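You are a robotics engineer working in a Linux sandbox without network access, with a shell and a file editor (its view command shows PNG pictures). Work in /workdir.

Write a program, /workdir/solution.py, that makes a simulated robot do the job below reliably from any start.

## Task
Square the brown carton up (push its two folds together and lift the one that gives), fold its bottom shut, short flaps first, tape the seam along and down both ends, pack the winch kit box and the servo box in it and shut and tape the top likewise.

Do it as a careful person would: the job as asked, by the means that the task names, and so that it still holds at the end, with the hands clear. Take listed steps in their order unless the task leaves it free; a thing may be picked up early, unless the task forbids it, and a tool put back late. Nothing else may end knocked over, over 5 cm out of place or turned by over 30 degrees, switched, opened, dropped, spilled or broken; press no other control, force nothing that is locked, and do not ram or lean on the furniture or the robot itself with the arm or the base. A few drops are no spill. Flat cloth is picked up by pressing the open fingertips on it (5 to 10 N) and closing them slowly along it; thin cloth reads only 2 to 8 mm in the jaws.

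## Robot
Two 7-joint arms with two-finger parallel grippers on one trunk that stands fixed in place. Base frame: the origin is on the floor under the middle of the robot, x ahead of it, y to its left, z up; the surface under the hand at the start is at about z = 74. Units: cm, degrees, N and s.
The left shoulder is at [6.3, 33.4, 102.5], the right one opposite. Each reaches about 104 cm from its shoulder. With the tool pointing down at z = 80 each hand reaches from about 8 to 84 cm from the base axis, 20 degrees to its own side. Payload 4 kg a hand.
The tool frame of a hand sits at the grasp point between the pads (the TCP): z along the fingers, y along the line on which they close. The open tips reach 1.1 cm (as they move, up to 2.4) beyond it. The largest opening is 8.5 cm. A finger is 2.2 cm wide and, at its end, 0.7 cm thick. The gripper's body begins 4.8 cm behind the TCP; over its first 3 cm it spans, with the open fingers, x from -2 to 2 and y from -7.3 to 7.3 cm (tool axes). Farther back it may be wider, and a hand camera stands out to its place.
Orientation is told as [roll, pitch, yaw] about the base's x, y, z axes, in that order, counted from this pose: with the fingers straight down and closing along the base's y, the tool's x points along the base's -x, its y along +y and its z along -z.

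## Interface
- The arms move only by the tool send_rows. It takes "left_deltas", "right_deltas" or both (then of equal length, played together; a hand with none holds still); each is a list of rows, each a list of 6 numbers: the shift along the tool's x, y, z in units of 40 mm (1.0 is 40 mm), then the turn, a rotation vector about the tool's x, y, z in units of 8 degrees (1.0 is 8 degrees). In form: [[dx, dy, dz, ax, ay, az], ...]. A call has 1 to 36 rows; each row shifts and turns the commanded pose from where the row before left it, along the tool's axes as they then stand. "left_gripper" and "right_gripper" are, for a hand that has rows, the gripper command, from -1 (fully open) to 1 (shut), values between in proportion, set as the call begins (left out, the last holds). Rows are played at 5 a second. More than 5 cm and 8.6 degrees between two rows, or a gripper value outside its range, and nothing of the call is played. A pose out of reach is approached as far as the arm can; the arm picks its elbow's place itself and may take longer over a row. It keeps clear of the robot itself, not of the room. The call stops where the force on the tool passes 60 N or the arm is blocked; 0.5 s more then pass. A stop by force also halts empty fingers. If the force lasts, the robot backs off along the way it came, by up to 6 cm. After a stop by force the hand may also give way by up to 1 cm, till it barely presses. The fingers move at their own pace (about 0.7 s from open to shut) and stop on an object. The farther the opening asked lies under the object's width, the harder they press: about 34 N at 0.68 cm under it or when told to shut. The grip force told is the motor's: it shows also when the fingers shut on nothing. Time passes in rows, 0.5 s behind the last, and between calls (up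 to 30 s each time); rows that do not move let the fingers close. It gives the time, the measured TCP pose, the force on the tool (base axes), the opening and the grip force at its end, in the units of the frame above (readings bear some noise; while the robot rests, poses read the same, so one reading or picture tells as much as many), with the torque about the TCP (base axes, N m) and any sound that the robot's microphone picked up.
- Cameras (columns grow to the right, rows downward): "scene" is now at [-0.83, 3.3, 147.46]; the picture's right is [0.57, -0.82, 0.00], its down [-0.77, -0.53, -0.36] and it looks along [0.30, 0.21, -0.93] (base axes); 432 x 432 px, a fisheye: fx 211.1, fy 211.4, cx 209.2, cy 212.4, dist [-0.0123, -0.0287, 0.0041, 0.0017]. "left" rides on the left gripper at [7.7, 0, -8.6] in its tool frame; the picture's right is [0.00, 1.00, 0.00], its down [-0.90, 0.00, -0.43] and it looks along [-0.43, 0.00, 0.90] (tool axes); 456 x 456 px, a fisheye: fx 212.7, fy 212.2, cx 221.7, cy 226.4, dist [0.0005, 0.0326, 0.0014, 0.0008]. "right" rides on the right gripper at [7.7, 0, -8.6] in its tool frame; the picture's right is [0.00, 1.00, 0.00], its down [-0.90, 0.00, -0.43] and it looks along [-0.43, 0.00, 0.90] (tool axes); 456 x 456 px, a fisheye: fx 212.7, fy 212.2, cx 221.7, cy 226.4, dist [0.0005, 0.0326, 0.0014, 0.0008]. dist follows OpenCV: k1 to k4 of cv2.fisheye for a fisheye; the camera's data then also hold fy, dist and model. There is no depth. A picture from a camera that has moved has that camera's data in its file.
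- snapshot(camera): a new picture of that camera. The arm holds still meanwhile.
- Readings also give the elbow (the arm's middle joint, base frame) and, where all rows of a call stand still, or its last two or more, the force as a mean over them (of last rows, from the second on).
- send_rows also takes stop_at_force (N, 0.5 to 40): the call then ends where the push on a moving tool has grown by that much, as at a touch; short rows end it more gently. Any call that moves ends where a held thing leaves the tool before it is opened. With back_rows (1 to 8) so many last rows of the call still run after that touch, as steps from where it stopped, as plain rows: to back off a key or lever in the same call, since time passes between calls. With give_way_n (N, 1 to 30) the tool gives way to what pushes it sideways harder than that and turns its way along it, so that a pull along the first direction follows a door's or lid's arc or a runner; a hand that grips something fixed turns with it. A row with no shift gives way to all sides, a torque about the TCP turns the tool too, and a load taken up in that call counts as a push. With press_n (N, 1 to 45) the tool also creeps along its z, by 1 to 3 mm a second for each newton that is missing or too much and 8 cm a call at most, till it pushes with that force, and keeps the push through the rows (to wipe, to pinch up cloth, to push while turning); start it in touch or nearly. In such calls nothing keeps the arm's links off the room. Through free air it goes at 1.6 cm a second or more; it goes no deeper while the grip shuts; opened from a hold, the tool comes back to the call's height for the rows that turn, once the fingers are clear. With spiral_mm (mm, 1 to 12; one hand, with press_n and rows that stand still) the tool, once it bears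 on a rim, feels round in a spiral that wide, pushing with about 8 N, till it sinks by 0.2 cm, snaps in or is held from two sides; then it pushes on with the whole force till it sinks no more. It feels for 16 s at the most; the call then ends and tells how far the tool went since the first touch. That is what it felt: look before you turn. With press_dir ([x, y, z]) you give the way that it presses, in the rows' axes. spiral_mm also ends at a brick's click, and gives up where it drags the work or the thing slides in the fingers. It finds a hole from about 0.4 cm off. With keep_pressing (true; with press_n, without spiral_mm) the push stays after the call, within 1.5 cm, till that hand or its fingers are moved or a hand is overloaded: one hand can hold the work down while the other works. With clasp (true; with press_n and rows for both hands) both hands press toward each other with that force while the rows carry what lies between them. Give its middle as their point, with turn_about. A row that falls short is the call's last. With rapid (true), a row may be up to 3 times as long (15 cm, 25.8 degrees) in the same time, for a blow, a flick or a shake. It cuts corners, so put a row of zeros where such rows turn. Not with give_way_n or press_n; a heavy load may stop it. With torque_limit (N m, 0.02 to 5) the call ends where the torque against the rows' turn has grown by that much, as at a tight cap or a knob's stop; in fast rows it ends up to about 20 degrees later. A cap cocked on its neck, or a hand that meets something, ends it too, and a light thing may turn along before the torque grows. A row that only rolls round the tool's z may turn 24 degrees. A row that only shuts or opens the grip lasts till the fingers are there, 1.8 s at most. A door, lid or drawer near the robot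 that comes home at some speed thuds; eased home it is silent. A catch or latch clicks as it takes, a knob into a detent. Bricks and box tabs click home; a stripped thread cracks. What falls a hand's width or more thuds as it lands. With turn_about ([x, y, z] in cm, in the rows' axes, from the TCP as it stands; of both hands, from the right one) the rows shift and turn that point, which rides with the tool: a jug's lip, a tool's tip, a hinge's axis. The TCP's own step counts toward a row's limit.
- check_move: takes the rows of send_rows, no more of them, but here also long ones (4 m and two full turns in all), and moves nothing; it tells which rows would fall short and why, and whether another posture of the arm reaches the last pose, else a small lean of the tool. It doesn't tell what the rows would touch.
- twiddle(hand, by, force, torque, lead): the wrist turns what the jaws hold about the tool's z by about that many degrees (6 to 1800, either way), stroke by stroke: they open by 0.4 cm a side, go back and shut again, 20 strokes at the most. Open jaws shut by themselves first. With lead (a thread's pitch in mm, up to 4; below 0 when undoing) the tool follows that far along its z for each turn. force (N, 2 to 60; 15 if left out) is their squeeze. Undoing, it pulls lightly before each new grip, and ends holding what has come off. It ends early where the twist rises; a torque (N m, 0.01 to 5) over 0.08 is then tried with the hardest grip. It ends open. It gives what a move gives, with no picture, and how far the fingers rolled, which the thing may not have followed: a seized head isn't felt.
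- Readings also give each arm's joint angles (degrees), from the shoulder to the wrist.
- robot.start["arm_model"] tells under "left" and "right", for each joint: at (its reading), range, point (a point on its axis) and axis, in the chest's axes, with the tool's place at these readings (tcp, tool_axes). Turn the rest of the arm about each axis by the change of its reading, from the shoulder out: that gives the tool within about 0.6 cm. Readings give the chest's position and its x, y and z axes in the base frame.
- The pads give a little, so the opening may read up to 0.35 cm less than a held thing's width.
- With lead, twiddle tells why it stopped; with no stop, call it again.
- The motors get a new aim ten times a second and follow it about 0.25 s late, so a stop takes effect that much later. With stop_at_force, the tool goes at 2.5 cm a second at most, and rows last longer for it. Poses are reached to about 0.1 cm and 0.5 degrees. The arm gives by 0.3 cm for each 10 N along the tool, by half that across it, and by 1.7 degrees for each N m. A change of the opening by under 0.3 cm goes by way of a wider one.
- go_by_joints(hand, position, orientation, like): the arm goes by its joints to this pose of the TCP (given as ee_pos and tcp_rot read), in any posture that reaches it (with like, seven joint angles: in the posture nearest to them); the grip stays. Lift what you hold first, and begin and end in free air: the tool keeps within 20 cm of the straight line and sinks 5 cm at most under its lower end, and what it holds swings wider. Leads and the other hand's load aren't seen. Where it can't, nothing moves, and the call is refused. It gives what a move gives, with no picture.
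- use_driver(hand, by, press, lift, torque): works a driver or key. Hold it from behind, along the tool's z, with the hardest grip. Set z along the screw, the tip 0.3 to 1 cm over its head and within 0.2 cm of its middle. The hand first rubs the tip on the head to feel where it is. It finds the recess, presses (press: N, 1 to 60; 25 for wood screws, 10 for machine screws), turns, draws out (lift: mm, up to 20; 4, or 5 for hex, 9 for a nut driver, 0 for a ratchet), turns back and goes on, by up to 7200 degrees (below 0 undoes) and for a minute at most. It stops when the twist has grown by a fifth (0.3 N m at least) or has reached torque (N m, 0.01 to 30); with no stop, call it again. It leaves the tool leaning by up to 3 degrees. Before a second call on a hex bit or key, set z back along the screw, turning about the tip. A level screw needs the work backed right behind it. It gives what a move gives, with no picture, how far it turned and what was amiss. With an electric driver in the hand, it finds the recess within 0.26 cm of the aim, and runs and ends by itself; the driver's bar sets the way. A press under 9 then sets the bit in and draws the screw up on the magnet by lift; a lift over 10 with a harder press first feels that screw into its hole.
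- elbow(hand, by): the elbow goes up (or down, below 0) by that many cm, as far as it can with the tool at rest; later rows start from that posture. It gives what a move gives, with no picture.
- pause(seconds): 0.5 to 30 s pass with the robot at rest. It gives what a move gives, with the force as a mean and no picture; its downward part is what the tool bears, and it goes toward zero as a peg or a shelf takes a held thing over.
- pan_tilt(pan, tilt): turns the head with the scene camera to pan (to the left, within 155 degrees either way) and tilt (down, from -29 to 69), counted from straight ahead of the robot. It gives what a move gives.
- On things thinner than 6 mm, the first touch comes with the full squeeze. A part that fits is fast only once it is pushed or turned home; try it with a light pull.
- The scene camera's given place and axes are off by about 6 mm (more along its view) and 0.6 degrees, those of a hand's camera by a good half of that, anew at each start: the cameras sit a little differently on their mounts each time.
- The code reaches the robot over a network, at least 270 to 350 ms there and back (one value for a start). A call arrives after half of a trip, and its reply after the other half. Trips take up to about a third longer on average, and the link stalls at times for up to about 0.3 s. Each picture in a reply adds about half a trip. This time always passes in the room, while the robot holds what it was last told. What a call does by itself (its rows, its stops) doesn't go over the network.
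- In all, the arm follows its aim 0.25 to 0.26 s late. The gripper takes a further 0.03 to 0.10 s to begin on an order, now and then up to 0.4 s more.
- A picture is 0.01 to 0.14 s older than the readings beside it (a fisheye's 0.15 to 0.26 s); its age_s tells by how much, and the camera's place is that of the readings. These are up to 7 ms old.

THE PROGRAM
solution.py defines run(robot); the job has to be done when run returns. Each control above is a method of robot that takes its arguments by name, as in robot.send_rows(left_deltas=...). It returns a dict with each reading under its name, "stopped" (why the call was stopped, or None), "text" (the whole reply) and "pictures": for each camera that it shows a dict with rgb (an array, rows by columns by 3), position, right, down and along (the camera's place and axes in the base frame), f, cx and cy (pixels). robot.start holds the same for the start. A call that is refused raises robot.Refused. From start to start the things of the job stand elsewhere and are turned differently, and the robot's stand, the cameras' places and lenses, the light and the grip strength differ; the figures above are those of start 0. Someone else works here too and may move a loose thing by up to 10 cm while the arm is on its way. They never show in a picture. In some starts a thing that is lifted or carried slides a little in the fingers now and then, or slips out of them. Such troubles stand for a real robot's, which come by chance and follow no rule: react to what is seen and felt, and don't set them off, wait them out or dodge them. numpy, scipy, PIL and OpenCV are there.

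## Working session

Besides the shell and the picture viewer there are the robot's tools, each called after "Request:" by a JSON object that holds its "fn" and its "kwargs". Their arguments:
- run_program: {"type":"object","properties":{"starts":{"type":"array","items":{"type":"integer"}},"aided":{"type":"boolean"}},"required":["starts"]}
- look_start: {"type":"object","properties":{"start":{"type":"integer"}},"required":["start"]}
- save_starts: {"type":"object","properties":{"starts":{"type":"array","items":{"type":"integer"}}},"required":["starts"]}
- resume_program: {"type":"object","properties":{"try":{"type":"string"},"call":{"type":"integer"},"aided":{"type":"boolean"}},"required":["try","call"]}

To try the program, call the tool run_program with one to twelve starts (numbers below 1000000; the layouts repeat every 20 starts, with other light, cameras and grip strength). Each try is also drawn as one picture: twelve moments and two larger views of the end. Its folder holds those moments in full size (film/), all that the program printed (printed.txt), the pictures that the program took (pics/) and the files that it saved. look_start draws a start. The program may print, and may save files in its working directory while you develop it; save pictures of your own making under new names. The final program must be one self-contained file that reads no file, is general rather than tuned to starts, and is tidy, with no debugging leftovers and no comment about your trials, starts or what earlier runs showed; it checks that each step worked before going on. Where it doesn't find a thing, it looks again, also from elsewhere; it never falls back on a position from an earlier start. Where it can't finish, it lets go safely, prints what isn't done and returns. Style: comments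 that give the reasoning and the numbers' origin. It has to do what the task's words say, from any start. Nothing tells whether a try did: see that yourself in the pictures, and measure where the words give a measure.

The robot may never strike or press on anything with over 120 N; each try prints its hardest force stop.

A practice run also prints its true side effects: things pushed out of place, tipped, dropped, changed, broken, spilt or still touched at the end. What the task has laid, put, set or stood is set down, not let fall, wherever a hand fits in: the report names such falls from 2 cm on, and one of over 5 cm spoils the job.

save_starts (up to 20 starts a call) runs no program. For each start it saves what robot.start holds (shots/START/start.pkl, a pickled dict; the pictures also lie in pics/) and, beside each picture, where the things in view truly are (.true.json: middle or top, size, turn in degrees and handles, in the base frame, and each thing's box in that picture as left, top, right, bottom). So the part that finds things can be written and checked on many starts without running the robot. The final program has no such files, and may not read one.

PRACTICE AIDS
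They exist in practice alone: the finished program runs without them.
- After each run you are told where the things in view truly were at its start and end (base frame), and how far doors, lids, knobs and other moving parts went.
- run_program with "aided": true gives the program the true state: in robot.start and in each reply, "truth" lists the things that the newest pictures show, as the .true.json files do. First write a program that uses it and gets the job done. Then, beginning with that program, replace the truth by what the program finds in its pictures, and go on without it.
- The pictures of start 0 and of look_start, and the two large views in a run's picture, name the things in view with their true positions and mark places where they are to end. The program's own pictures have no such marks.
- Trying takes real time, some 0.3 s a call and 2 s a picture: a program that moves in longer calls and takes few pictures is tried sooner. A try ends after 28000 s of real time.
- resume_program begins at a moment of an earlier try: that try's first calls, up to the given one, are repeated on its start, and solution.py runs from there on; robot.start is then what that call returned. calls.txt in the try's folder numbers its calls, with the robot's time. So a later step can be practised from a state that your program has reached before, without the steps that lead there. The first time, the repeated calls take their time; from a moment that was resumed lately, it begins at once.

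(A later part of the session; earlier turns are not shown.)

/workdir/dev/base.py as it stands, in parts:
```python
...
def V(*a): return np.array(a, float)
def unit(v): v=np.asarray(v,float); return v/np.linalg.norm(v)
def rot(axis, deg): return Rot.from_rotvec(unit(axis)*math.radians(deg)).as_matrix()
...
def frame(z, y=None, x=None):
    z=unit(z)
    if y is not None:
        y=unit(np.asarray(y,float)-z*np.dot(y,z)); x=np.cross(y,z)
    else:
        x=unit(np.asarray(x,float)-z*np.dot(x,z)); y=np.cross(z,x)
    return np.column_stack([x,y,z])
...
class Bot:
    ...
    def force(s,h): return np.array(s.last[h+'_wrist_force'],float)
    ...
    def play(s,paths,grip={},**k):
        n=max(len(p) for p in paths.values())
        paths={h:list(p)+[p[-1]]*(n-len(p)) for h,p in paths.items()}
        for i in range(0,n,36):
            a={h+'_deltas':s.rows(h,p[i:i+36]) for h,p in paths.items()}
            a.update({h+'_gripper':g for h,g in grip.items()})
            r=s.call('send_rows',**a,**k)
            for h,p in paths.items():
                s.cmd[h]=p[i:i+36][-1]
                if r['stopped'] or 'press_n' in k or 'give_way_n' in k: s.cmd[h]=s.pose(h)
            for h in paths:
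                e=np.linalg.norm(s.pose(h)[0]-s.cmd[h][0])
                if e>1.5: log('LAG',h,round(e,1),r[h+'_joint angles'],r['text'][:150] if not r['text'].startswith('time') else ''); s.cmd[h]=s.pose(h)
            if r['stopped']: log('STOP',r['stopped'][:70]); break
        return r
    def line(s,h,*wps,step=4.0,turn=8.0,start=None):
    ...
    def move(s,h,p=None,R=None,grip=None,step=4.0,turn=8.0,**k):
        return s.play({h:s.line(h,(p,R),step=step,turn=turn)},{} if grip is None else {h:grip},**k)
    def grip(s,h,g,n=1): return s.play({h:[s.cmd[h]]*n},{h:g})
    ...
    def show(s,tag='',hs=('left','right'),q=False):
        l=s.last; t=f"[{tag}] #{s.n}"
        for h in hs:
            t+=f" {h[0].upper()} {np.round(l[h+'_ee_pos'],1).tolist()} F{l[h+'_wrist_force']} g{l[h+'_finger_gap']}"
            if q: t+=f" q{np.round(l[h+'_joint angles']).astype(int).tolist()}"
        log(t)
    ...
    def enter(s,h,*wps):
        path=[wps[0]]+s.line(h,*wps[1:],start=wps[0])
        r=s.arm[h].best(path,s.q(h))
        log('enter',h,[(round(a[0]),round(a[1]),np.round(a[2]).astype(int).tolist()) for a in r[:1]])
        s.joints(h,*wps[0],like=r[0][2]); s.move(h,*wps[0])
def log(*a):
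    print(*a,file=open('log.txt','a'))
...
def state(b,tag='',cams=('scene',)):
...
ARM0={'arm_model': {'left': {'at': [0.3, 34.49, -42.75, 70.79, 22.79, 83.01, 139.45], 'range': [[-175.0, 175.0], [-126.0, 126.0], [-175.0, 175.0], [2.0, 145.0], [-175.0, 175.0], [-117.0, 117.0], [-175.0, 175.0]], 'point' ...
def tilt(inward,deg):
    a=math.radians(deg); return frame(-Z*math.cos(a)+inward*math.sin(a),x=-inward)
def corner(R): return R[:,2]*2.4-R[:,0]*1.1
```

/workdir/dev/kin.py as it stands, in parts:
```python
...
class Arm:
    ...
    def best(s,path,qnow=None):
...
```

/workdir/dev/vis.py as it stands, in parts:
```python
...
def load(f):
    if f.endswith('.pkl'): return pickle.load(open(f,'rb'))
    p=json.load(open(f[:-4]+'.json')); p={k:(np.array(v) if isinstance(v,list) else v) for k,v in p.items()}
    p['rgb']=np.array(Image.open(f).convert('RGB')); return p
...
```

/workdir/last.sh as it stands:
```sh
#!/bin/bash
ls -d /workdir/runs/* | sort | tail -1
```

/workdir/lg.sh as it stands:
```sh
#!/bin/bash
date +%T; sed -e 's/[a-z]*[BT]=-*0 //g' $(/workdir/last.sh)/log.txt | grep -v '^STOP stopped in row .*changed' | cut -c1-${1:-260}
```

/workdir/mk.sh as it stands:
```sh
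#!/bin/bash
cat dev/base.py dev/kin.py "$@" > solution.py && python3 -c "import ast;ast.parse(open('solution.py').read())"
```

```bash
cd /workdir
python3 - <<'EOF'
s=open('dev/base.py').read()
s=s.replace("""                if e>1.5: log('LAG',h,round(e,1),r[h+'_joint angles'],r['text'][:150] if not r['text'].startswith('time') else ''); s.cmd[h]=s.pose(h)""",
"""                if e>1.5: log('LAG',h,round(e,1),r[h+'_joint angles'],r['text'][:150] if not r['text'].startswith('time') else '')
                if np.linalg.norm(s.force(h))<2.5 and not s.held.get(h): s.cmd[h]=s.pose(h)""")
s=s.replace("s.n=0;","s.n=0; s.held={};")
s+='''
def G(gap): return float(1-2*gap/8.5)
def tiplen(gap): return float(np.interp(gap,[0,3,5,7,8.5],[2.4,2.3,2.05,1.6,1.1]))
'''
open('dev/base.py','w').write(s)
EOF
cat > dev/turn.py <<'EOF'
def quarter(b,c,el,hw,h1,to=None,way=1,gap=5,tau=38,off=None,force=8):
    """c: clasp point on the axis; el: axis to the left; h1: height of c afterwards"""
    ef=np.cross(el,Z); to=c.copy() if to is None else np.array(to,float); to[2]=74+h1
    def pose(h,mid,ang,out=0):
        s=1 if h=='left' else -1; Q=rot(el,way*ang)
        d=Q@unit(way*ef-Z); t=math.radians(tau); R=frame(d*math.cos(t)-s*el*math.sin(t),x=s*el)
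        return mid+s*el*(hw+out)-R@V(-1.1,0,tiplen(gap)),R
    top=74+18
    way_=[(c+Z*(top-c[2])*u,90*max(0,u-.5)*.3) for u in np.linspace(0,1,7)[1:]]
    way_+=[(V(*(c+(to-c)*u)[:2],top),13.5+76.5*u) for u in np.linspace(0,1,15)[1:]]
    way_+=[(V(*to[:2],z),90) for z in np.linspace(top,to[2]+1,5)[1:]]
    b.play({h:[b.cmd[h]] for h in b.cmd},{h:G(gap) for h in b.cmd})
    for h in ('right','left'):
        p,R=pose(h,c,0,3); b.enter(h,(p+Z*16,R),(p,R),pose(h,V(*c[:2],top),45),pose(h,to,90))
    b.play({h:b.line(h,pose(h,c,0,3),pose(h,c,0,1.2),step=2.5) for h in b.cmd})
    b.play({h:b.line(h,pose(h,c,0,-1),step=.3) for h in b.cmd},stop_at_force=2.5); b.show('touch'); state(b,'q0')
    def go(ws,m0,a0):
        for h in b.cmd: b.cmd[h]=pose(h,m0,a0)
        r=b.play({h:[pose(h,m,a) for m,a in ws] for h in b.cmd},clasp=True,press_n=force); log(r['text'][:200]); return r
    go([(c,0)]*4,c,0); b.show('clasp'); state(b)
    go(way_,c,0); b.show('turned'); state(b,'q1')
    go([(to+Z*z,90) for z in (.7,.4,.1,-.2)],to+Z,90); b.show('down'); state(b,'q2')
    b.play({h:b.line(h,(b.cmd[h][0]+el*(3 if h=='left' else -3),None),step=.7) for h in b.cmd}); b.show('off'); T=state(b,'q3')
    b.play({h:b.line(h,(b.cmd[h][0]+el*(6 if h=='left' else -6)+Z*20,None)) for h in b.cmd})
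    return T
EOF
cat > dev/e12.py <<'EOF'
def run(robot):
    b=Bot(robot)
    ef=rot(Z,-5)@X; el=np.cross(Z,ef)
    b.move('right',b.cmd['right'][0]+Z*10-el*8)
    c=V(44.35,-15.55,81.7)
    quarter(b,c,el,11.2,12.65,to=c+el*4)
    state(b,'end',('scene','left','right'))
EOF
./mk.sh dev/turn.py dev/e12.py; tail -3 runs/014_start12/calls.txt
```

```text
38 91.2 s snapshot
39 112.4 s pause
40 112.7 s snapshot
```

Request:
{"fn": "resume_program", "kwargs": {"try": "runs/014_start12", "call": 38, "aided": true}}

```text
start 12: the program ran to its end; ended at 129 s after 21 calls; force stops 0; side effects: none; picture: runs/015_start12/film.png
truly, at the start (base frame, cm): brown carton middle [45.1, -6.7, 74.2], turned -95.0 degrees; winch kit box middle [37.9, 28.0, 76.2], turned 30.0 degrees; brown carton inside top [40.6, -6.3, 81.8], turned -95.0 degrees; servo box middle [63.9, 11.1, 75.8], turned 85.0 degrees; brown carton back top flap middle [52.7, -22.4, 75.1], turned to 0.0 degrees (shut 90.0, open 0.0); brown carton back wall middle [43.8, -21.6, 75.1], turned to 178.0 degrees (shut 90.0, open 0.0); brown carton front top flap middle [53.9, -7.4, 74.2], turned to 0.0 degrees (shut 90.0, open 0.0); brown carton left top flap middle [53.8, -3.9, 74.8], turned to 0.0 degrees (shut 90.0, open 0.0); brown carton back bottom flap middle [35.0, -20.9, 75.1], turned to 0.0 degrees (shut 90.0, open 0.0); brown carton left wall middle [45.4, -3.2, 74.8], turned to 2.0 degrees (shut 90.0, open 0.0); brown carton front bottom flap middle [36.2, -6.0, 74.2], turned to 0.0 degrees (shut 90.0, open 0.0); brown carton left bottom flap middle [36.9, -2.5, 74.8], turned to 0.0 degrees (shut 90.0, open 0.0); carton leaflet middle [82.1, -16.5, 87.3], turned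 -84.0 degrees; red tape gun middle [48.0, -48.9, 76.9], turned 14.0 degrees; teal club t-shirt middle [80.1, 28.1, 77.8]
truly, at the end (base frame, cm): brown carton middle [45.4, -16.2, 74.2], turned -93.0 degrees; winch kit box middle [37.9, 28.0, 76.2], turned 30.0 degrees; servo box middle [63.9, 11.1, 75.8], turned 85.0 degrees; brown carton right wall middle [44.7, -27.9, 81.8], turned to 86.0 degrees (shut 90.0, open 0.0); brown carton left wall middle [46.0, -5.5, 81.9], turned to 86.0 degrees (shut 90.0, open 0.0); brown carton right bottom flap middle [36.2, -27.4, 81.8], turned to -0.0 degrees (shut 90.0, open 0.0); brown carton back wall middle [45.3, -17.2, 89.5], turned to 94.0 degrees (shut 90.0, open 0.0); brown carton right top flap middle [53.2, -28.4, 81.8], turned to -0.0 degrees (shut 90.0, open 0.0); brown carton left top flap middle [54.5, -6.0, 81.9], turned to 0.0 degrees (shut 90.0, open 0.0); brown carton left bottom flap middle [37.5, -5.0, 81.9], turned to 0.0 degrees (shut 90.0, open 0.0); brown carton back bottom flap middle [36.5, -16.7, 89.5], turned to 0.0 degrees (shut 90.0, open 0.0); brown carton back top flap middle [54.2, -17.7, 89.5], turned to 0.0 degrees (shut 90.0, open 0.0); red tape gun middle [48.0, -48.9, 76.9], turned 14.0 degrees; brown carton front bottom flap middle [36.5, -15.6, 74.2], turned to 0.0 degrees (shut 90.0, open 0.0)
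truly, parts that move: brown carton back top flap turns from 90 (shut) to 0 (open) degrees: 0 at the start, 0 to 0 on the way, 0 at the end; brown carton back wall turns from 90 (shut) to 0 (open) degrees: 178 at the start, 45 to 178 on the way, 94 at the end; brown carton front top flap turns from 90 (shut) to 0 (open) degrees: 0 at the start, 0 to 0 on the way, 0 at the end; brown carton left top flap turns from 90 (shut) to 0 (open) degrees: 0 at the start, 0 to 0 on the way, 0 at the end; brown carton back bottom flap turns from 90 (shut) to 0 (open) degrees: 0 at the start, 0 to 0 on the way, 0 at the end; brown carton left wall turns from 90 (shut) to 0 (open) degrees: 2 at the start, 2 to 135 on the way, 86 at the end; brown carton front bottom flap turns from 90 (shut) to 0 (open) degrees: 0 at the start, 0 to 0 on the way, 0 at the end; brown carton left bottom flap turns from 90 (shut) to 0 (open) degrees: 0 at the start, 0 to 0 on the way, 0 at the end
```

```bash
cd /workdir; ./lg.sh 220
```

```text
18:52:57
enter right [(7, 0, [-99, 54, -94, 138, 27, 12, -83])]
enter left [(14, 5, [-19, 27, -60, 134, -2, -22, -92])]
LAG right 2.7 [-85.4, 87.4, -74.2, 145.0, -46.4, -27.5, 19.3] 
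[touch] #8 L [44.9, -1.8, 82.4] F[-0.2, -0.7, -0.2] g4.97 R [42.6, -30.4, 82.4] F[0.6, 0.9, 0.3] g4.97
<q0> backW=94 leftW=86 rightW=86 | [44.4, -15.1, 74.2] yaw -95.0 tilt 0
time_s: 116.8
left_ee_pos: [44.87, -2.45, 82.39]
left_tcp_rot: [51.8, -26.0, -123.9]
left_wrist_force: [0.4, 1.2, 0.8]
left_mean force: [0.05, 0.85, 0.17]
left_ft_torque: [0.02, 0.05, -0.02]
left_fing
[clasp] #9 L [44.9, -2.4, 82.4] F[0.4, 1.2, 0.8] g4.97 R [42.7, -30.0, 82.4] F[0.7, -1.3, -0.3] g4.97
<> backW=99 leftW=81 rightW=81 | [44.3, -15.2, 74.2] yaw -95.0 tilt 0
time_s: 118.4
left_ee_pos: [44.87, -2.7, 84.09]
left_tcp_rot: [51.8, -26.0, -123.9]
left_wrist_force: [-0.4, 0.2, 0.2]
left_ft_torque: [0.02, 0.01, 0.01]
left_finger_gap: 4.97
left_grip_force: 0.2
lef
[turned] #10 L [44.9, -2.7, 84.1] F[-0.4, 0.2, 0.2] g4.97 R [42.8, -29.9, 83.0] F[0.2, -0.7, -0.8] g4.96
<q1> backW=97 leftW=83 rightW=83 | [44.3, -15.4, 74.2] yaw -94.0 tilt 0
time_s: 120.7
left_ee_pos: [46.0, -2.98, 84.02]
left_tcp_rot: [51.4, -25.8, -123.6]
left_wrist_force: [-0.6, 8.1, 0.3]
left_ft_torque: [0.14, -0.01, -0.05]
left_finger_gap: 4.97
left_grip_force: 1.0
l
[down] #11 L [46.0, -3.0, 84.0] F[-0.6, 8.1, 0.3] g4.97 R [44.2, -29.8, 83.1] F[0.5, -7.7, -0.7] g5.02
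<q2> backW=92 leftW=88 rightW=88 | [45.5, -16.1, 74.2] yaw -93.0 tilt 0
[off] #12 L [46.3, -0.6, 84.1] F[0.5, -0.5, 0.7] g4.97 R [43.7, -32.4, 83.1] F[-0.3, 0.8, 0.6] g4.94
<q3> backW=94 leftW=86 rightW=86 | [45.4, -16.2, 74.2] yaw -93.0 tilt 0
<end> backW=94 leftW=86 rightW=86 | [45.4, -16.2, 74.2] yaw -93.0 tilt 0
```

```bash
cd /workdir; cat dev/vis.py; cat > dev/lay.py <<'EOF'
import json,numpy as np,math
from PIL import Image,ImageDraw
def truth(n):
    T={}
    for c in ('left','scene','right'):
        for t in json.load(open(f'/workdir/shots/{n}/pics/000_{c}.true.json'))['things']: T[t['name']]=t
    return T
if __name__=='__main__':
    S=2.2; W,H=320,230; im=Image.new('RGB',(W*5,H*4),'white'); d=ImageDraw.Draw(im)
    for n in range(20):
        T=truth(n); ox,oy=n%5*W,n//5*H
        P=lambda p:(ox+W/2-20-p[1]*S,oy+H-5-p[0]*S)
        def rect(c,yaw,a0,a1,b0,b1,col):
            u=np.array([math.cos(math.radians(yaw)),math.sin(math.radians(yaw))]); v=np.array([-u[1],u[0]]); c=np.array(c[:2])
            d.polygon([P(c+u*a+v*b) for a,b in((a0,b0),(a1,b0),(a1,b1),(a0,b1))],outline=col)
        d.rectangle([ox,oy,ox+W,oy+H],outline='grey'); d.text((ox+3,oy+3),str(n),fill='black')
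        for y in(33,-33,0): x,y_=P((6 if y else 0,y)); d.ellipse([x-4,y_-4,x+4,y_+4],fill='black')
        for k,t in T.items():
            if k=='brown carton': rect(t['centre'],t['yaw'],-11,26,-12.65,12.65,'brown')
            elif 'size' in t and 'centre' in t: rect(t['centre'],t['yaw'],-t['size'][0]/2,t['size'][0]/2,-t['size'][1]/2,t['size'][1]/2,{'r':'red','w':'green','s':'blue','c':'black'}.get(k[0],'grey'))
            elif 'corners' in t: d.polygon([P(c) for c in t['corners']],outline='teal')
    im.save('/workdir/tmp/lay.png')
EOF
python3 dev/lay.py
```

```text
import numpy as np, cv2, pickle, json, math
from PIL import Image
def project(pic,P):
    d=np.asarray(P,float)-pic['position']
    x=d@pic['right']; y=d@pic['down']; z=d@pic['along']
    r=np.hypot(x,y)+1e-12; th=np.arctan2(r,z); k=pic['dist']; t2=th*th
    td=th*(1+t2*(k[0]+t2*(k[1]+t2*(k[2]+t2*k[3]))))
    return np.stack([pic['cx']+pic['f']*td*x/r, pic['cy']+pic['fy']*td*y/r],-1)
def ray(pic,uv):
    uv=np.asarray(uv,float)
    a=(uv[...,0]-pic['cx'])/pic['f']; b=(uv[...,1]-pic['cy'])/pic['fy']
    td=np.hypot(a,b)+1e-12; th=td.copy(); k=pic['dist']
    for _ in range(12):
        t2=th*th; th=td/(1+t2*(k[0]+t2*(k[1]+t2*(k[2]+t2*k[3]))))
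    s=np.sin(th)/td
    return (a*s)[...,None]*pic['right']+(b*s)[...,None]*pic['down']+np.cos(th)[...,None]*pic['along']
def ortho(pic,o,u,v,ur,vr,res):
    U,Vv=np.meshgrid(np.arange(ur[0],ur[1],res),np.arange(vr[0],vr[1],res))
    P=np.asarray(o,float)+U[...,None]*np.asarray(u,float)+Vv[...,None]*np.asarray(v,float)
    m=project(pic,P).astype(np.float32)
    return cv2.remap(pic['rgb'],m[...,0],m[...,1],cv2.INTER_CUBIC)
def grid(im,ur,vr,res,step=1):
    im=im.copy()
    for u in np.arange(math.ceil(ur[0]/step)*step,ur[1],step):
        c=int(round((u-ur[0])/res)); im[::4,c%im.shape[1]]=(0,255,255); cv2.putText(im,f'{u:g}',(c+2,12),0,.4,(0,0,255),1)
    for v in np.arange(math.ceil(vr[0]/step)*step,vr[1],step):
        c=int(round((v-vr[0])/res)); im[c%im.shape[0],::4]=(0,255,255); cv2.putText(im,f'{v:g}',(2,c-2),0,.4,(0,0,255),1)
    return im
def load(f):
    if f.endswith('.pkl'): return pickle.load(open(f,'rb'))
    p=json.load(open(f[:-4]+'.json')); p={k:(np.array(v) if isinstance(v,list) else v) for k,v in p.items()}
    p['rgb']=np.array(Image.open(f).convert('RGB')); return p
def gam(im,g=.6): return (255*(im/255.)**g).astype(np.uint8)
```

View /workdir/tmp/lay.png

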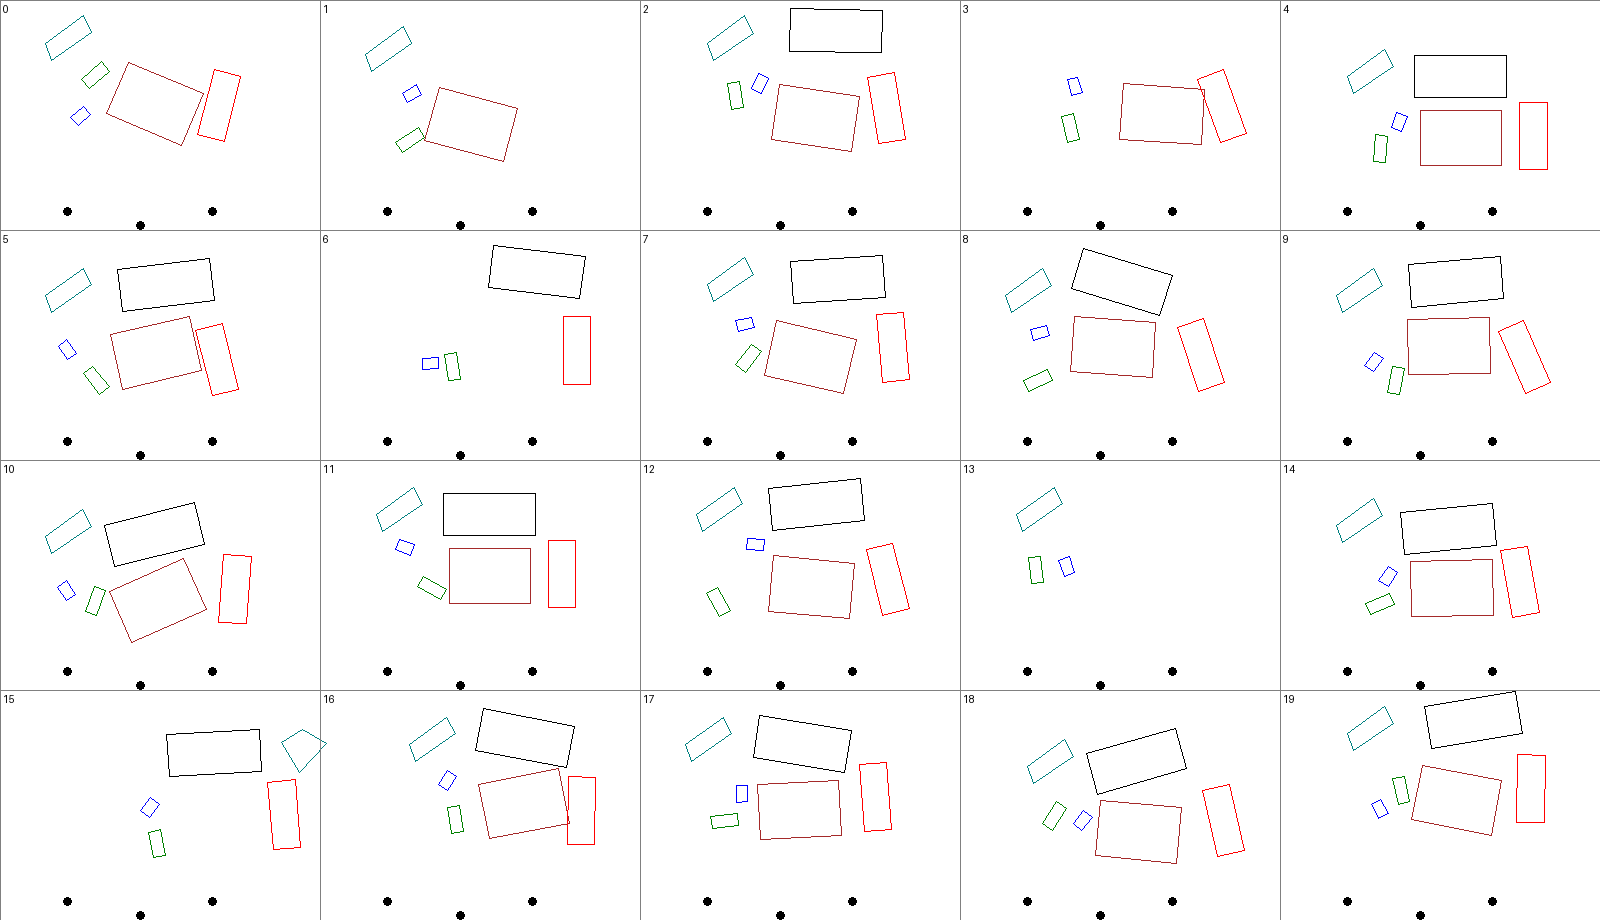

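```bash
cd /workdir; cat > tmp/k1.py <<'EOF'
exec(open('dev/base.py').read()+open('dev/kin.py').read())
import time
A={h:Arm(ARM0,h) for h in('left','right')}
def pose(h,mid,ang,tau,el,hw=11.2):
    s=1 if h=='left' else -1; d=rot(el,ang)@-Z; t=math.radians(tau); R=frame(d*math.cos(t)-s*el*math.sin(t),x=s*el)
    return mid+s*el*hw-R@V(-1.1,0,2),R
for c,yaw in ((V(36,-15,0),0),(V(44,-12,0),-5),(V(56,-15,0),0),(V(40,-10,0),24),(V(55,-10,0),-25),(V(50,-30,0),0)):
  el=rot(Z,yaw)@Y
  for tau in (45,58,70):
    s=f'{c[:2]} {yaw} tau {tau}: '
    for p0 in (-45,-30,-15):
        for h in A:
            path=[pose(h,c+Z*z,p0+a,tau,el) for z,a in((83,0),(87,0),(92,15),(92,30),(92,45),(92,60),(92,75),(92,90),(88,90))]
            r=A[h].best(path); s+=f' {r[0][1]:3.0f}' if r else '   -'
        s+=' |'
    print(s,flush=True)
EOF
time python3 tmp/k1.py
```

```text
[ 36. -15.] 0 tau 45:    -   - |   -   3 |   7  11 |
[ 36. -15.] 0 tau 58:    -   9 |   -  13 |   5  18 |
[ 36. -15.] 0 tau 70:    1  19 |   4  21 |   8  25 |
[ 44. -12.] -5 tau 45:    5   - |  14   7 |  22  16 |
[ 44. -12.] -5 tau 58:   12  10 |  18  15 |  25  21 |
[ 44. -12.] -5 tau 70:   21  20 |  25  23 |  29  27 |
[ 56. -15.] 0 tau 45:   23   8 |  16  -8 |  -2   - |
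[ 56. -15.] 0 tau 58:   28  17 |  27   4 |  25  -1 |
[ 56. -15.] 0 tau 70:   37  23 |  33  18 |  26  13 |
[ 40. -10.] 24 tau 45:    -   8 |   -  -2 |   - -13 |
[ 40. -10.] 24 tau 58:    -  11 |   -   2 |   -  -2 |
[ 40. -10.] 24 tau 70:    -  14 |   -  11 |   -   6 |
[ 55. -10.] -25 tau 45:    -   - |   -   - |   -  11 |
[ 55. -10.] -25 tau 58:    -   - |   -   4 |   -  12 |
[ 55. -10.] -25 tau 70:    -   8 |   -  12 |   -  16 |
[ 50. -30.] 0 tau 45:   29  -3 |  30 -17 |  17   - |
[ 50. -30.] 0 tau 58:   30   1 |  36  -8 |  34 -16 |
[ 50. -30.] 0 tau 70:   35   6 |  39   1 |  43  -4 |<string>:154: RuntimeWarning: overflow encountered in power
<string>:155: RuntimeWarning: invalid value encountered in matmul

real	1m31.554s
user	1m30.983s
sys	0m0.211s
```

```bash
cd /workdir; cat > tmp/k1.py <<'EOF'
exec(open('dev/base.py').read()+open('dev/kin.py').read())
A={h:Arm(ARM0,h) for h in('left','right')}
def pose(h,mid,ang,t,el,hw):
    s=1 if h=='left' else -1; R=rot(el,ang)@tilt(-s*el,90-t)
    return mid+s*el*(hw+2.2)+0*Z,R
for c,yaw in ((V(36,-15,0),0),(V(36,-5,0),0),(V(44,-12,0),-5),(V(56,-15,0),0),(V(40,-10,0),24),(V(55,-10,0),-25),(V(50,-30,0),0)):
    el=rot(Z,yaw)@Y
    s=f'{c[:2]} {yaw}: '
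    for hw,ws in((11.2,[(83,0,20),(92,0,20),(92,20,15),(92,45,8),(92,70,0),(92,90,0),(87,90,0)]),
                 (7.7,[(84,180,-35),(92,180,-30),(92,150,-15),(92,120,-5),(92,90,0),(92,60,5),(92,30,15),(92,0,20),(82,0,20)]),
                 (7.7,[(84,-180,-35),(92,-180,-30),(92,-150,-15),(92,-120,-5),(92,-90,0),(92,-60,5),(92,-30,15),(92,0,20),(82,0,20)])):
        for h in A:
            r=A[h].best([pose(h,c+Z*z,a,t,el,hw) for z,a,t in ws]); s+=f' {r[0][1]:3.0f} {np.round(r[0][2]).astype(int).tolist() if c[0]==44 else ""}' if r else '   -'
        s+=' |'
    print(s,flush=True)
EOF
time python3 tmp/k1.py
```

```text
[ 36. -15.] 0:   12   27  |   7   18  |   7   19  |
[36. -5.] 0:   11   17  |   4    9  |   4    9  |
[ 44. -12.] -5:    -   - |   -   - |   -   - |
[ 56. -15.] 0:   39   25  |  43   26  |  43   26  |
[ 40. -10.] 24:    -  20  |   -  26  |   -  27  |
[ 55. -10.] -25:    -   - |   -   - |   -   - |
[ 50. -30.] 0:   47   12  |  43   19  |  43   19  |
real	0m28.854s
user	0m28.773s
sys	0m0.139s
```

```bash
cd /workdir; sed -i 's/return frame(-Z\*math.cos(a)+inward\*math.sin(a),x=-inward)/return frame(-Z*math.cos(a)+inward*math.sin(a),x=-inward*math.cos(a)-Z*math.sin(a))/' dev/base.py
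sed -i 's/R=rot(el,ang)@tilt(-s\*el,90-t)/R=rot(el,ang)@frame(-s*el,x=Z)@rot(Y,-t)/' tmp/k1.py; time python3 tmp/k1.py; python3 -c "
exec(open('dev/base.py').read()); print(frame(Y,x=Z)@rot(Y,-20))"
```

```text
[ 36. -15.] 0:   12   28  |   7   18  |   7   18  |
[36. -5.] 0:   11   17  |   5    9  |   5    9  |
[ 44. -12.] -5:   30 [1, 59, -4, 110, 97, -67, -12]  31 [-70, 83, -62, 112, 2, 41, 111] |  16 [-1, 50, -21, 111, -74, 40, -30]  21 [-30, 46, -10, 120, -60, 54, -20] |  26 [-15, 57, -43, 110, 125, -24, 136]  21 [-48, 53, -37, 119, 139, -38, 142] |
[ 56. -15.] 0:   34   29  |  29   32  |  43   18  |
[ 40. -10.] 24:    -  25  |   -  26  |   -  11  |
[ 55. -10.] -25:   18   19  |  22   13  |  10   13  |
[ 50. -30.] 0:   47   17  |  38   24  |  27    3  |
[[ 0.    1.    0.  ]
 [ 0.34  0.    0.94]
 [ 0.94  0.   -0.34]]
real	0m25.257s
user	0m25.357s
sys	0m0.086s
```

```bash
cd /workdir; cat > dev/turn.py <<'EOF'
def turn(b,c,el,hw,a0,a1,to,gap=5,force=8,top=92):
    """c: clasp point on the axis; el: axis to the left; hands roll from a0 to a1 (0: cameras up)"""
    def pose(h,mid,ang,out=0):
        s=1 if h=='left' else -1; t=np.interp(abs(ang),[0,20,80,100,160,180],[20,20,0,0,-30,-30])
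        R=rot(el,ang)@frame(-s*el,x=Z)@rot(Y,-t); t=math.radians(t)
        return mid+s*el*(hw+out)+rot(el,ang)@Z*math.sin(t)*tiplen(gap)+s*el*(tiplen(gap)*math.cos(t)+1.1*abs(math.sin(t))),R
    n=int(abs(a1-a0)/5)
    way_=[(c+Z*(top-c[2])*u,a0) for u in np.linspace(0,1,7)[1:]]
    way_+=[(V(*(c+(to-c)*u)[:2],top),a0+(a1-a0)*u) for u in np.linspace(0,1,n+1)[1:]]
    way_+=[(V(*to[:2],z),a1) for z in np.linspace(top,to[2]+1,7)[1:]]
    b.play({h:[b.cmd[h]] for h in b.cmd},{h:G(gap) for h in b.cmd})
    for h in ('right','left'):
        p,R=pose(h,c,a0,3); b.enter(h,(p+Z*18,R),(p,R),*[pose(h,m,a) for m,a in way_[5::3]])
    b.play({h:b.line(h,pose(h,c,a0,3),pose(h,c,a0,1.2),step=2.5) for h in b.cmd})
    b.play({h:b.line(h,pose(h,c,a0,-1.5),step=.3) for h in b.cmd},stop_at_force=2.5); b.show('touch'); state(b,'q0')
    def go(ws,m0,a0):
        for i in range(0,len(ws),36):
            for h in b.cmd: b.cmd[h]=pose(h,m0,a0)
            r=b.play({h:[pose(h,m,a) for m,a in ws[i:i+36]] for h in b.cmd},clasp=True,press_n=force); m0,a0=ws[i:i+36][-1]
            log([l for l in r['text'].split('\n') if not l.startswith(('left_','right_','time','chest','head','truth'))][:3])
    go([(c,a0)]*4,c,a0); b.show('clasp'); state(b)
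    go(way_,c,a0); b.show('turned',q=True); state(b,'q1')
    go([(to+Z*z,a1) for z in (.7,.4,.1,-.1)],to+Z,a1); b.show('down'); state(b,'q2')
    b.play({h:b.line(h,(b.cmd[h][0]+el*(3 if h=='left' else -3),None),step=.7) for h in b.cmd}); b.show('off'); T=state(b,'q3')
    b.play({h:b.line(h,(b.cmd[h][0]+el*(3 if h=='left' else -3)+Z*22,None)) for h in b.cmd})
    return T
EOF
cat > dev/e12.py <<'EOF'
def run(robot):
    b=Bot(robot)
    ef=rot(Z,-5)@X; el=np.cross(Z,ef)
    b.move('right',b.cmd['right'][0]+Z*10-el*8)
    c=V(44.35,-15.55,81.7)
    turn(b,c,el,11.2,0,90,c+el*3+Z*(12.65-7.7))
    state(b,'end',('scene',))
EOF
./mk.sh dev/turn.py dev/e12.py
```

```text
(no output)
```

Request:
{"fn": "resume_program", "kwargs": {"try": "runs/014_start12", "call": 38, "aided": true}}

```text
start 12: the program ran to its end; ended at 136 s after 19 calls; force stops 0; side effects: none; picture: runs/016_start12/film.png
truly, at the start (base frame, cm): brown carton middle [45.1, -6.7, 74.2], turned -95.0 degrees; winch kit box middle [37.9, 28.0, 76.2], turned 30.0 degrees; brown carton inside top [40.6, -6.3, 81.8], turned -95.0 degrees; servo box middle [63.9, 11.1, 75.8], turned 85.0 degrees; brown carton back top flap middle [52.7, -22.4, 75.1], turned to 0.0 degrees (shut 90.0, open 0.0); brown carton back wall middle [43.8, -21.6, 75.1], turned to 178.0 degrees (shut 90.0, open 0.0); brown carton front top flap middle [53.9, -7.4, 74.2], turned to 0.0 degrees (shut 90.0, open 0.0); brown carton left top flap middle [53.8, -3.9, 74.8], turned to 0.0 degrees (shut 90.0, open 0.0); brown carton back bottom flap middle [35.0, -20.9, 75.1], turned to 0.0 degrees (shut 90.0, open 0.0); brown carton left wall middle [45.4, -3.2, 74.8], turned to 2.0 degrees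 (shut 90.0, open 0.0); brown carton front bottom flap middle [36.2, -6.0, 74.2], turned to 0.0 degrees (shut 90.0, open 0.0); brown carton left bottom flap middle [36.9, -2.5, 74.8], turned to 0.0 degrees (shut 90.0, open 0.0); carton leaflet middle [82.1, -16.5, 87.3], turned -84.0 degrees; red tape gun middle [48.0, -48.9, 76.9], turned 14.0 degrees; teal club t-shirt middle [80.1, 28.1, 77.8]
truly, at the end (base frame, cm): brown carton middle [37.1, -12.0, 86.6], turned -95.0 degrees; winch kit box middle [37.9, 28.0, 76.2], turned 30.0 degrees; brown carton inside top [44.7, -12.6, 91.1], turned -95.0 degrees; servo box middle [63.9, 11.1, 75.8], turned 85.0 degrees; brown carton left bottom flap middle [45.7, -1.5, 95.1], turned to 0.0 degrees (shut 90.0, open 0.0); brown carton right bottom flap middle [43.8, -23.8, 95.1], turned to -0.0 degrees (shut 90.0, open 0.0); brown carton left wall middle [45.7, -1.5, 86.6], turned to 89.6 degrees (shut 90.0, open 0.0); brown carton right wall middle [43.8, -23.8, 86.6], turned to 89.6 degrees (shut 90.0, open 0.0); brown carton back bottom flap middle [52.4, -13.3, 95.5], turned to 0.0 degrees (shut 90.0, open 0.0); brown carton front bottom flap middle [37.1, -12.0, 95.5], turned to 0.0 degrees (shut 90.0, open 0.0); brown carton back wall middle [52.4, -13.3, 86.6], turned to 90.4 degrees (shut 90.0, open 0.0); brown carton left top flap middle [45.7, -1.5, 78.2], turned to 0.0 degrees (shut 90.0, open 0.0); brown carton right top flap middle [43.8, -23.8, 78.2], turned to -0.0 degrees (shut 90.0, open 0.0); brown carton back top flap middle [52.4, -13.3, 77.8], turned to 0.3 degrees (shut 90.0, open 0.0); red tape gun middle [48.0, -48.9, 76.9], turned 14.0 degrees; brown carton front top flap middle [37.1, -12.0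, 77.8], turned to 0.1 degrees (shut 90.0, open 0.0)
truly, parts that move: brown carton back top flap turns from 90 (shut) to 0 (open) degrees: 0 at the start, 0 to 0.3 on the way, 0.3 at the end; brown carton back wall turns from 90 (shut) to 0 (open) degrees: 178 at the start, 90.2 to 178 on the way, 90.4 at the end; brown carton front top flap turns from 90 (shut) to 0 (open) degrees: 0 at the start, 0 to 0.1 on the way, 0.1 at the end; brown carton left top flap turns from 90 (shut) to 0 (open) degrees: 0 at the start, 0 to 0 on the way, 0 at the end; brown carton back bottom flap turns from 90 (shut) to 0 (open) degrees: 0 at the start, 0 to 0 on the way, 0 at the end; brown carton left wall turns from 90 (shut) to 0 (open) degrees: 2 at the start, 2 to 89.8 on the way, 89.6 at the end; brown carton front bottom flap turns from 90 (shut) to 0 (open) degrees: 0 at the start, 0 to 0 on the way, 0 at the end; brown carton left bottom flap turns from 90 (shut) to 0 (open) degrees: 0 at the start, 0 to 0 on the way, 0 at the end
```

```bash
cd /workdir; ./lg.sh 220
```

```text
18:59:23
enter right [(31, 24, [-50, 38, -16, 105, 134, -86, -36])]
enter left [(32, 34, [-10, 38, -21, 109, 109, -63, -40])]
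[touch] #8 L [45.5, -2.0, 82.5] F[-0.3, -0.2, 0.0] g5.0 R [43.2, -29.3, 82.4] F[0.8, 0.2, 0.6] g4.97
<q0> backW=94 leftW=86 rightW=86 | [44.4, -15.1, 74.2] yaw -95.0 tilt 0
["left joints allow a turn about the tool's z of: [250.0, -160.0]", "right joints allow a turn about the tool's z of: [180.0, -230.0]"]
[clasp] #9 L [45.6, -2.1, 82.5] F[0.2, 8.4, 1.3] g5.04 R [43.2, -29.3, 82.4] F[-1.3, -8.9, 2.0] g5.0
<> backW=94 leftW=86 rightW=86 | [44.4, -15.1, 74.2] yaw -95.0 tilt 0
["left joints allow a turn about the tool's z of: [330.0, -70.0]", "right joints allow a turn about the tool's z of: [90.0, -320.0]"]
[turned] #10 L [45.9, 0.7, 87.6] F[0.0, 7.3, -1.1] g5.04 q[-10, 69, -16, 106, 100, -76, -98] R [43.5, -26.0, 87.5] F[-0.6, -7.9, -0.2] g5.0 q[-35, 67, 0, 107, 119, -93, -95]
<q1> backW=90 leftW=90 rightW=90 | [37.2, -12.0, 87.6] yaw -95.0 tilt 90
["left joints allow a turn about the tool's z of: [330.0, -70.0]", "right joints allow a turn about the tool's z of: [90.0, -320.0]"]
[down] #11 L [45.9, 0.7, 86.6] F[-0.5, 7.9, 2.0] g5.04 R [43.4, -26.0, 86.5] F[-1.2, -8.3, 2.3] g5.04
<q2> backW=90 leftW=90 rightW=90 | [37.2, -12.0, 86.6] yaw -95.0 tilt 90
[off] #12 L [46.1, 3.2, 86.6] F[-0.1, 0.1, 0.0] g5.0 R [43.1, -28.5, 86.4] F[-0.4, 0.0, -0.3] g4.97
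<q3> backW=90 leftW=90 rightW=90 | [37.1, -12.0, 86.6] yaw -95.0 tilt 90
<end> backW=90 leftW=90 rightW=90 | [37.1, -12.0, 86.6] yaw -95.0 tilt 90
```

```bash
cd /workdir
cat > dev/e13.py <<'EOF'
def swivel(b,c,el,to,deg):
    h='right'; ef=np.cross(el,Z)
    def pose(u):
        Q=rot(Z,deg*u); n=Q@-ef
        return V(*(c+(to-c)*u+n*7.67)[:2],96.2),frame(-Z,y=n)
    path=[pose(u) for u in np.linspace(0,1,25)]
    p,R=path[0]
    b.grip(h,G(4)); b.enter(h,(p+Z*10,R),*path[::3])
    b.move(h,p,R,step=2); b.grip(h,1); b.show('pinch'); state(b)
    b.play({h:path}); b.show('turned'); state(b)
    b.grip(h,G(3)); b.move(h,b.cmd[h][0]+Z*10); return state(b,'sw')
def run(robot):
    b=Bot(robot)
    ef=rot(Z,-5)@X; el=np.cross(Z,ef)
    c=V(44.75,-12.65,0); to=V(47,-13,0)
    b.move('left',b.cmd['left'][0]+Y*15)
    swivel(b,c,el,to,95)
EOF
./mk.sh dev/e13.py; tail -1 runs/016_start12/calls.txt
```

```text
57 135.8 s snapshot
```

Request:
{"fn": "resume_program", "kwargs": {"try": "runs/016_start12", "call": 57, "aided": true}}

```text
start 12: the program ran to its end; ended at 164 s after 12 calls; force stops 0; side effects: none; picture: runs/017_start12/film.png
truly, at the start (base frame, cm): brown carton middle [45.1, -6.7, 74.2], turned -95.0 degrees; winch kit box middle [37.9, 28.0, 76.2], turned 30.0 degrees; brown carton inside top [40.6, -6.3, 81.8], turned -95.0 degrees; servo box middle [63.9, 11.1, 75.8], turned 85.0 degrees; brown carton back top flap middle [52.7, -22.4, 75.1], turned to 0.0 degrees (shut 90.0, open 0.0); brown carton back wall middle [43.8, -21.6, 75.1], turned to 178.0 degrees (shut 90.0, open 0.0); brown carton front top flap middle [53.9, -7.4, 74.2], turned to 0.0 degrees (shut 90.0, open 0.0); brown carton left top flap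 middle [53.8, -3.9, 74.8], turned to 0.0 degrees (shut 90.0, open 0.0); brown carton back bottom flap middle [35.0, -20.9, 75.1], turned to 0.0 degrees (shut 90.0, open 0.0); brown carton left wall middle [45.4, -3.2, 74.8], turned to 2.0 degrees (shut 90.0, open 0.0); brown carton front bottom flap middle [36.2, -6.0, 74.2], turned to 0.0 degrees (shut 90.0, open 0.0); brown carton left bottom flap middle [36.9, -2.5, 74.8], turned to 0.0 degrees (shut 90.0, open 0.0); carton leaflet middle [82.1, -16.5, 87.3], turned -84.0 degrees; red tape gun middle [48.0, -48.9, 76.9], turned 14.0 degrees; teal club t-shirt middle [80.1, 28.1, 77.8]
truly, at the end (base frame, cm): brown carton middle [47.1, -20.8, 86.6], turned 0.0 degrees; winch kit box middle [37.9, 28.0, 76.2], turned 30.0 degrees; brown carton inside top [47.1, -13.1, 91.1], turned 0.0 degrees; servo box middle [63.9, 11.1, 75.8], turned 85.0 degrees; brown carton front bottom flap middle [47.1, -20.8, 95.5], turned to 0.0 degrees (shut 90.0, open 0.0); brown carton left bottom flap middle [37.7, -13.2, 95.1], turned to 0.0 degrees (shut 90.0, open 0.0); brown carton right bottom flap middle [60.0, -13.3, 95.1], turned to -0.0 degrees (shut 90.0, open 0.0); brown carton back bottom flap middle [50.6, -5.8, 95.5], turned to 0.0 degrees (shut 90.0, open 0.0); brown carton left wall middle [37.7, -13.2, 86.6], turned to 76.3 degrees (shut 90.0, open 0.0); brown carton right wall middle [60.0, -13.3, 86.6], turned to 76.3 degrees (shut 90.0, open 0.0); brown carton back wall middle [50.6, -5.8, 86.6], turned to 103.7 degrees (shut 90.0, open 0.0); brown carton front top flap middle [47.1, -20.8, 77.8], turned to -0.1 degrees (shut 90.0, open 0.0); brown carton left top flap middle [37.7, -13.2, 78.2], turned to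 0.0 degrees (shut 90.0, open 0.0); brown carton right top flap middle [60.0, -13.3, 78.2], turned to -0.0 degrees (shut 90.0, open 0.0); brown carton back top flap middle [50.6, -5.8, 77.8], turned to 0.5 degrees (shut 90.0, open 0.0); red tape gun middle [48.0, -48.9, 76.9], turned 14.0 degrees
truly, parts that move: brown carton back top flap turns from 90 (shut) to 0 (open) degrees: 0 at the start, 0 to 0.5 on the way, 0.5 at the end; brown carton back wall turns from 90 (shut) to 0 (open) degrees: 178 at the start, 90.1 to 178 on the way, 103.7 at the end; brown carton front top flap turns from 90 (shut) to 0 (open) degrees: 0 at the start, -0.1 to 0.3 on the way, -0.1 at the end; brown carton left top flap turns from 90 (shut) to 0 (open) degrees: 0 at the start, 0 to 0 on the way, 0 at the end; brown carton back bottom flap turns from 90 (shut) to 0 (open) degrees: 0 at the start, 0 to 0 on the way, 0 at the end; brown carton left wall turns from 90 (shut) to 0 (open) degrees: 2 at the start, 2 to 89.9 on the way, 76.3 at the end; brown carton front bottom flap turns from 90 (shut) to 0 (open) degrees: 0 at the start, -0.3 to 0 on the way, 0 at the end; brown carton left bottom flap turns from 90 (shut) to 0 (open) degrees: 0 at the start, 0 to 0 on the way, 0 at the end
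```

```bash
cd /workdir; ./lg.sh 220; tail -1 $(./last.sh)/calls.txt
```

```text
19:03:08
enter right [(31, 38, [21, 10, -16, 93, 3, 77, -132])]
[pinch] #6 L [46.7, 21.5, 108.5] F[-0.4, -0.8, -0.6] g5.03 R [37.0, -12.0, 96.2] F[-0.1, 0.5, 0.2] g0.35
<> backW=92 leftW=88 rightW=88 | [37.0, -12.0, 86.6] yaw -95.0 tilt 90
[turned] #7 L [46.7, 21.5, 108.5] F[0.0, -0.1, 0.1] g5.03 R [47.1, -20.8, 96.2] F[0.0, 0.2, 0.6] g0.35
<> backW=104 leftW=76 rightW=76 | [47.1, -20.8, 86.6] yaw 0.0 tilt 90
<sw> backW=104 leftW=76 rightW=76 | [47.1, -20.8, 86.6] yaw 0.0 tilt 90
69 163.8 s snapshot
```

```bash
cd /workdir; cat > dev/flap.py <<'EOF'
def flap_pose(H,inward,f,r,lean=20,clear=0):
    a=math.radians(f); u=Z*math.cos(a)+inward*math.sin(a); n=-inward*math.cos(a)+Z*math.sin(a)
    R=tilt(inward,lean)
    return H+u*r+n*(.18+clear+1.1*abs(R[:,0]@n))-R[:,2]*2.4,R
EOF
cat > dev/e14.py <<'EOF'
def run(robot):
    b=Bot(robot)
    ef=rot(Z,-5)@X; el=np.cross(Z,ef)
    c=V(44.75,-12.65,91.35); S={'left':1,'right':-1}
    P=lambda h,f,cl=0:flap_pose(c+S[h]*el*11.15,-S[h]*el,f,5.5,clear=cl)
    b.play({h:[b.cmd[h]] for h in S},{h:1 for h in S})
    for h in S:
        p,R=P(h,0,2); b.enter(h,(p+Z*8,R),(p,R),P(h,90),P(h,135))
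    b.play({h:b.line(h,P(h,0,2),P(h,0,.3),step=2) for h in S})
    f0=0
    for f1 in (30,60,90,0,110,0,135,0):
        fs=np.arange(f0,f1+.1*np.sign(f1-f0),5*np.sign(f1-f0))
        b.play({h:[P(h,f) for f in fs]+[P(h,f1)]*4 for h in S}); log(f1,b.last['left_mean force'],b.last['right_mean force']); state(b,f'f{f1}'); f0=f1
EOF
./mk.sh dev/flap.py dev/e14.py
```

```text
(no output)
```

Request:
{"fn": "resume_program", "kwargs": {"try": "runs/016_start12", "call": 57, "aided": true}}

```text
start 12: the program ran to its end; ended at 214 s after 22 calls; force stops 0; side effects: none; picture: runs/018_start12/film.png
truly, at the start (base frame, cm): brown carton middle [45.1, -6.7, 74.2], turned -95.0 degrees; winch kit box middle [37.9, 28.0, 76.2], turned 30.0 degrees; brown carton inside top [40.6, -6.3, 81.8], turned -95.0 degrees; servo box middle [63.9, 11.1, 75.8], turned 85.0 degrees; brown carton back top flap middle [52.7, -22.4, 75.1], turned to 0.0 degrees (shut 90.0, open 0.0); brown carton back wall middle [43.8, -21.6, 75.1], turned to 178.0 degrees (shut 90.0, open 0.0); brown carton front top flap middle [53.9, -7.4, 74.2], turned to 0.0 degrees (shut 90.0, open 0.0); brown carton left top flap middle [53.8, -3.9, 74.8], turned to 0.0 degrees (shut 90.0, open 0.0); brown carton back bottom flap middle [35.0, -20.9, 75.1], turned to 0.0 degrees (shut 90.0, open 0.0); brown carton left wall middle [45.4, -3.2, 74.8], turned to 2.0 degrees (shut 90.0, open 0.0); brown carton front bottom flap middle [36.2, -6.0, 74.2], turned to 0.0 degrees (shut 90.0, open 0.0); brown carton left bottom flap middle [36.9, -2.5, 74.8], turned to 0.0 degrees (shut 90.0, open 0.0); carton leaflet middle [82.1, -16.5, 87.3], turned -84.0 degrees; red tape gun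 middle [48.0, -48.9, 76.9], turned 14.0 degrees; teal club t-shirt middle [80.1, 28.1, 77.8]
truly, at the end (base frame, cm): brown carton middle [37.2, -11.8, 86.6], turned -95.0 degrees; winch kit box middle [37.9, 28.0, 76.2], turned 30.0 degrees; brown carton inside top [44.9, -12.5, 91.1], turned -95.0 degrees; servo box middle [63.9, 11.1, 75.8], turned 85.0 degrees; brown carton right bottom flap middle [44.3, -20.3, 92.4], turned to 73.4 degrees (shut 90.0, open 0.0); brown carton left bottom flap middle [45.3, -5.3, 92.3], turned to 75.2 degrees (shut 90.0, open 0.0); brown carton left wall middle [45.8, -1.6, 86.6], turned to 87.7 degrees (shut 90.0, open 0.0); brown carton right wall middle [43.9, -23.9, 86.6], turned to 87.7 degrees (shut 90.0, open 0.0); brown carton back bottom flap middle [52.5, -13.7, 95.5], turned to 0.0 degrees (shut 90.0, open 0.0); brown carton front bottom flap middle [37.2, -11.8, 95.5], turned to 0.0 degrees (shut 90.0, open 0.0); brown carton back wall middle [52.5, -13.7, 86.6], turned to 92.3 degrees (shut 90.0, open 0.0); brown carton left top flap middle [45.8, -1.6, 78.2], turned to 0.0 degrees (shut 90.0, open 0.0); brown carton right top flap middle [43.9, -23.9, 78.2], turned to -0.0 degrees (shut 90.0, open 0.0); brown carton front top flap middle [37.3, -11.8, 77.8], turned to 1.1 degrees (shut 90.0, open 0.0); brown carton back top flap middle [52.5, -13.7, 77.8], turned to 0.0 degrees (shut 90.0, open 0.0); red tape gun middle [48.0, -48.9, 76.9], turned 14.0 degrees
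truly, parts that move: brown carton back top flap turns from 90 (shut) to 0 (open) degrees: 0 at the start, -0.1 to 0.5 on the way, 0 at the end; brown carton back wall turns from 90 (shut) to 0 (open) degrees: 178 at the start, 90.3 to 178 on the way, 92.3 at the end; brown carton front top flap turns from 90 (shut) to 0 (open) degrees: 0 at the start, 0 to 1.3 on the way, 1.1 at the end; brown carton left top flap turns from 90 (shut) to 0 (open) degrees: 0 at the start, 0 to 0 on the way, 0 at the end; brown carton back bottom flap turns from 90 (shut) to 0 (open) degrees: 0 at the start, 0 to 0 on the way, 0 at the end; brown carton left wall turns from 90 (shut) to 0 (open) degrees: 2 at the start, 2 to 89.7 on the way, 87.7 at the end; brown carton front bottom flap turns from 90 (shut) to 0 (open) degrees: 0 at the start, 0 to 0 on the way, 0 at the end; brown carton left bottom flap turns from 90 (shut) to 0 (open) degrees: 0 at the start, 0 to 135.2 on the way, 75.2 at the end
```

```bash
cd /workdir; ./lg.sh 220; tail -1 $(./last.sh)/calls.txt
```

```text
19:06:27
enter left [(31, 32, [-14, 53, -98, 79, -133, -85, 22])]
enter right [(32, 32, [-43, 13, -42, 95, -12, 75, -91])]
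30 [0.28, 4.7, 0.23] [-0.16, -4.21, 0.06]
<f30> backW=91 leftB=28 leftW=89 rightB=30 rightW=89 | [37.3, -12.0, 86.6] yaw -96.0 tilt 90
60 [0.06, 3.04, 1.96] [-0.35, -1.51, 2.51]
<f60> backW=91 leftB=58 leftW=89 rightB=59 rightW=89 | [37.3, -12.0, 86.6] yaw -95.0 tilt 90
90 [0.39, 1.61, 4.12] [-0.04, -1.75, 3.5]
<f90> backW=91 frontT=1 leftB=85 leftW=89 rightB=86 rightW=89 | [37.2, -12.0, 86.6] yaw -95.0 tilt 90
0 [-0.01, 0.13, -0.15] [0.31, 0.13, -0.03]
<f0> backW=91 frontT=1 leftB=46 leftW=89 rightB=46 rightW=89 | [37.2, -12.0, 86.6] yaw -95.0 tilt 90
110 [1.3, -0.22, 3.55] [0.05, 0.08, 3.8]
<f110> backW=91 frontT=1 leftB=109 leftW=89 rightB=106 rightW=89 | [37.2, -12.0, 86.6] yaw -95.0 tilt 90
0 [-0.06, 0.1, 0.0] [-0.15, -0.18, 0.0]
<f0> backW=92 frontT=1 leftB=60 leftW=88 rightB=58 rightW=88 | [37.2, -11.9, 86.6] yaw -95.0 tilt 90
135 [0.39, -1.16, 3.3] [-0.16, 0.88, 3.24]
<f135> backW=92 frontT=1 leftB=135 leftW=88 rightB=132 rightW=88 | [37.2, -11.8, 86.6] yaw -95.0 tilt 90
0 [-0.13, 0.13, -0.17] [-0.02, -0.06, 0.04]
<f0> backW=92 frontT=1 leftB=75 leftW=88 rightB=73 rightW=88 | [37.2, -11.8, 86.6] yaw -95.0 tilt 90
79 213.8 s snapshot
```

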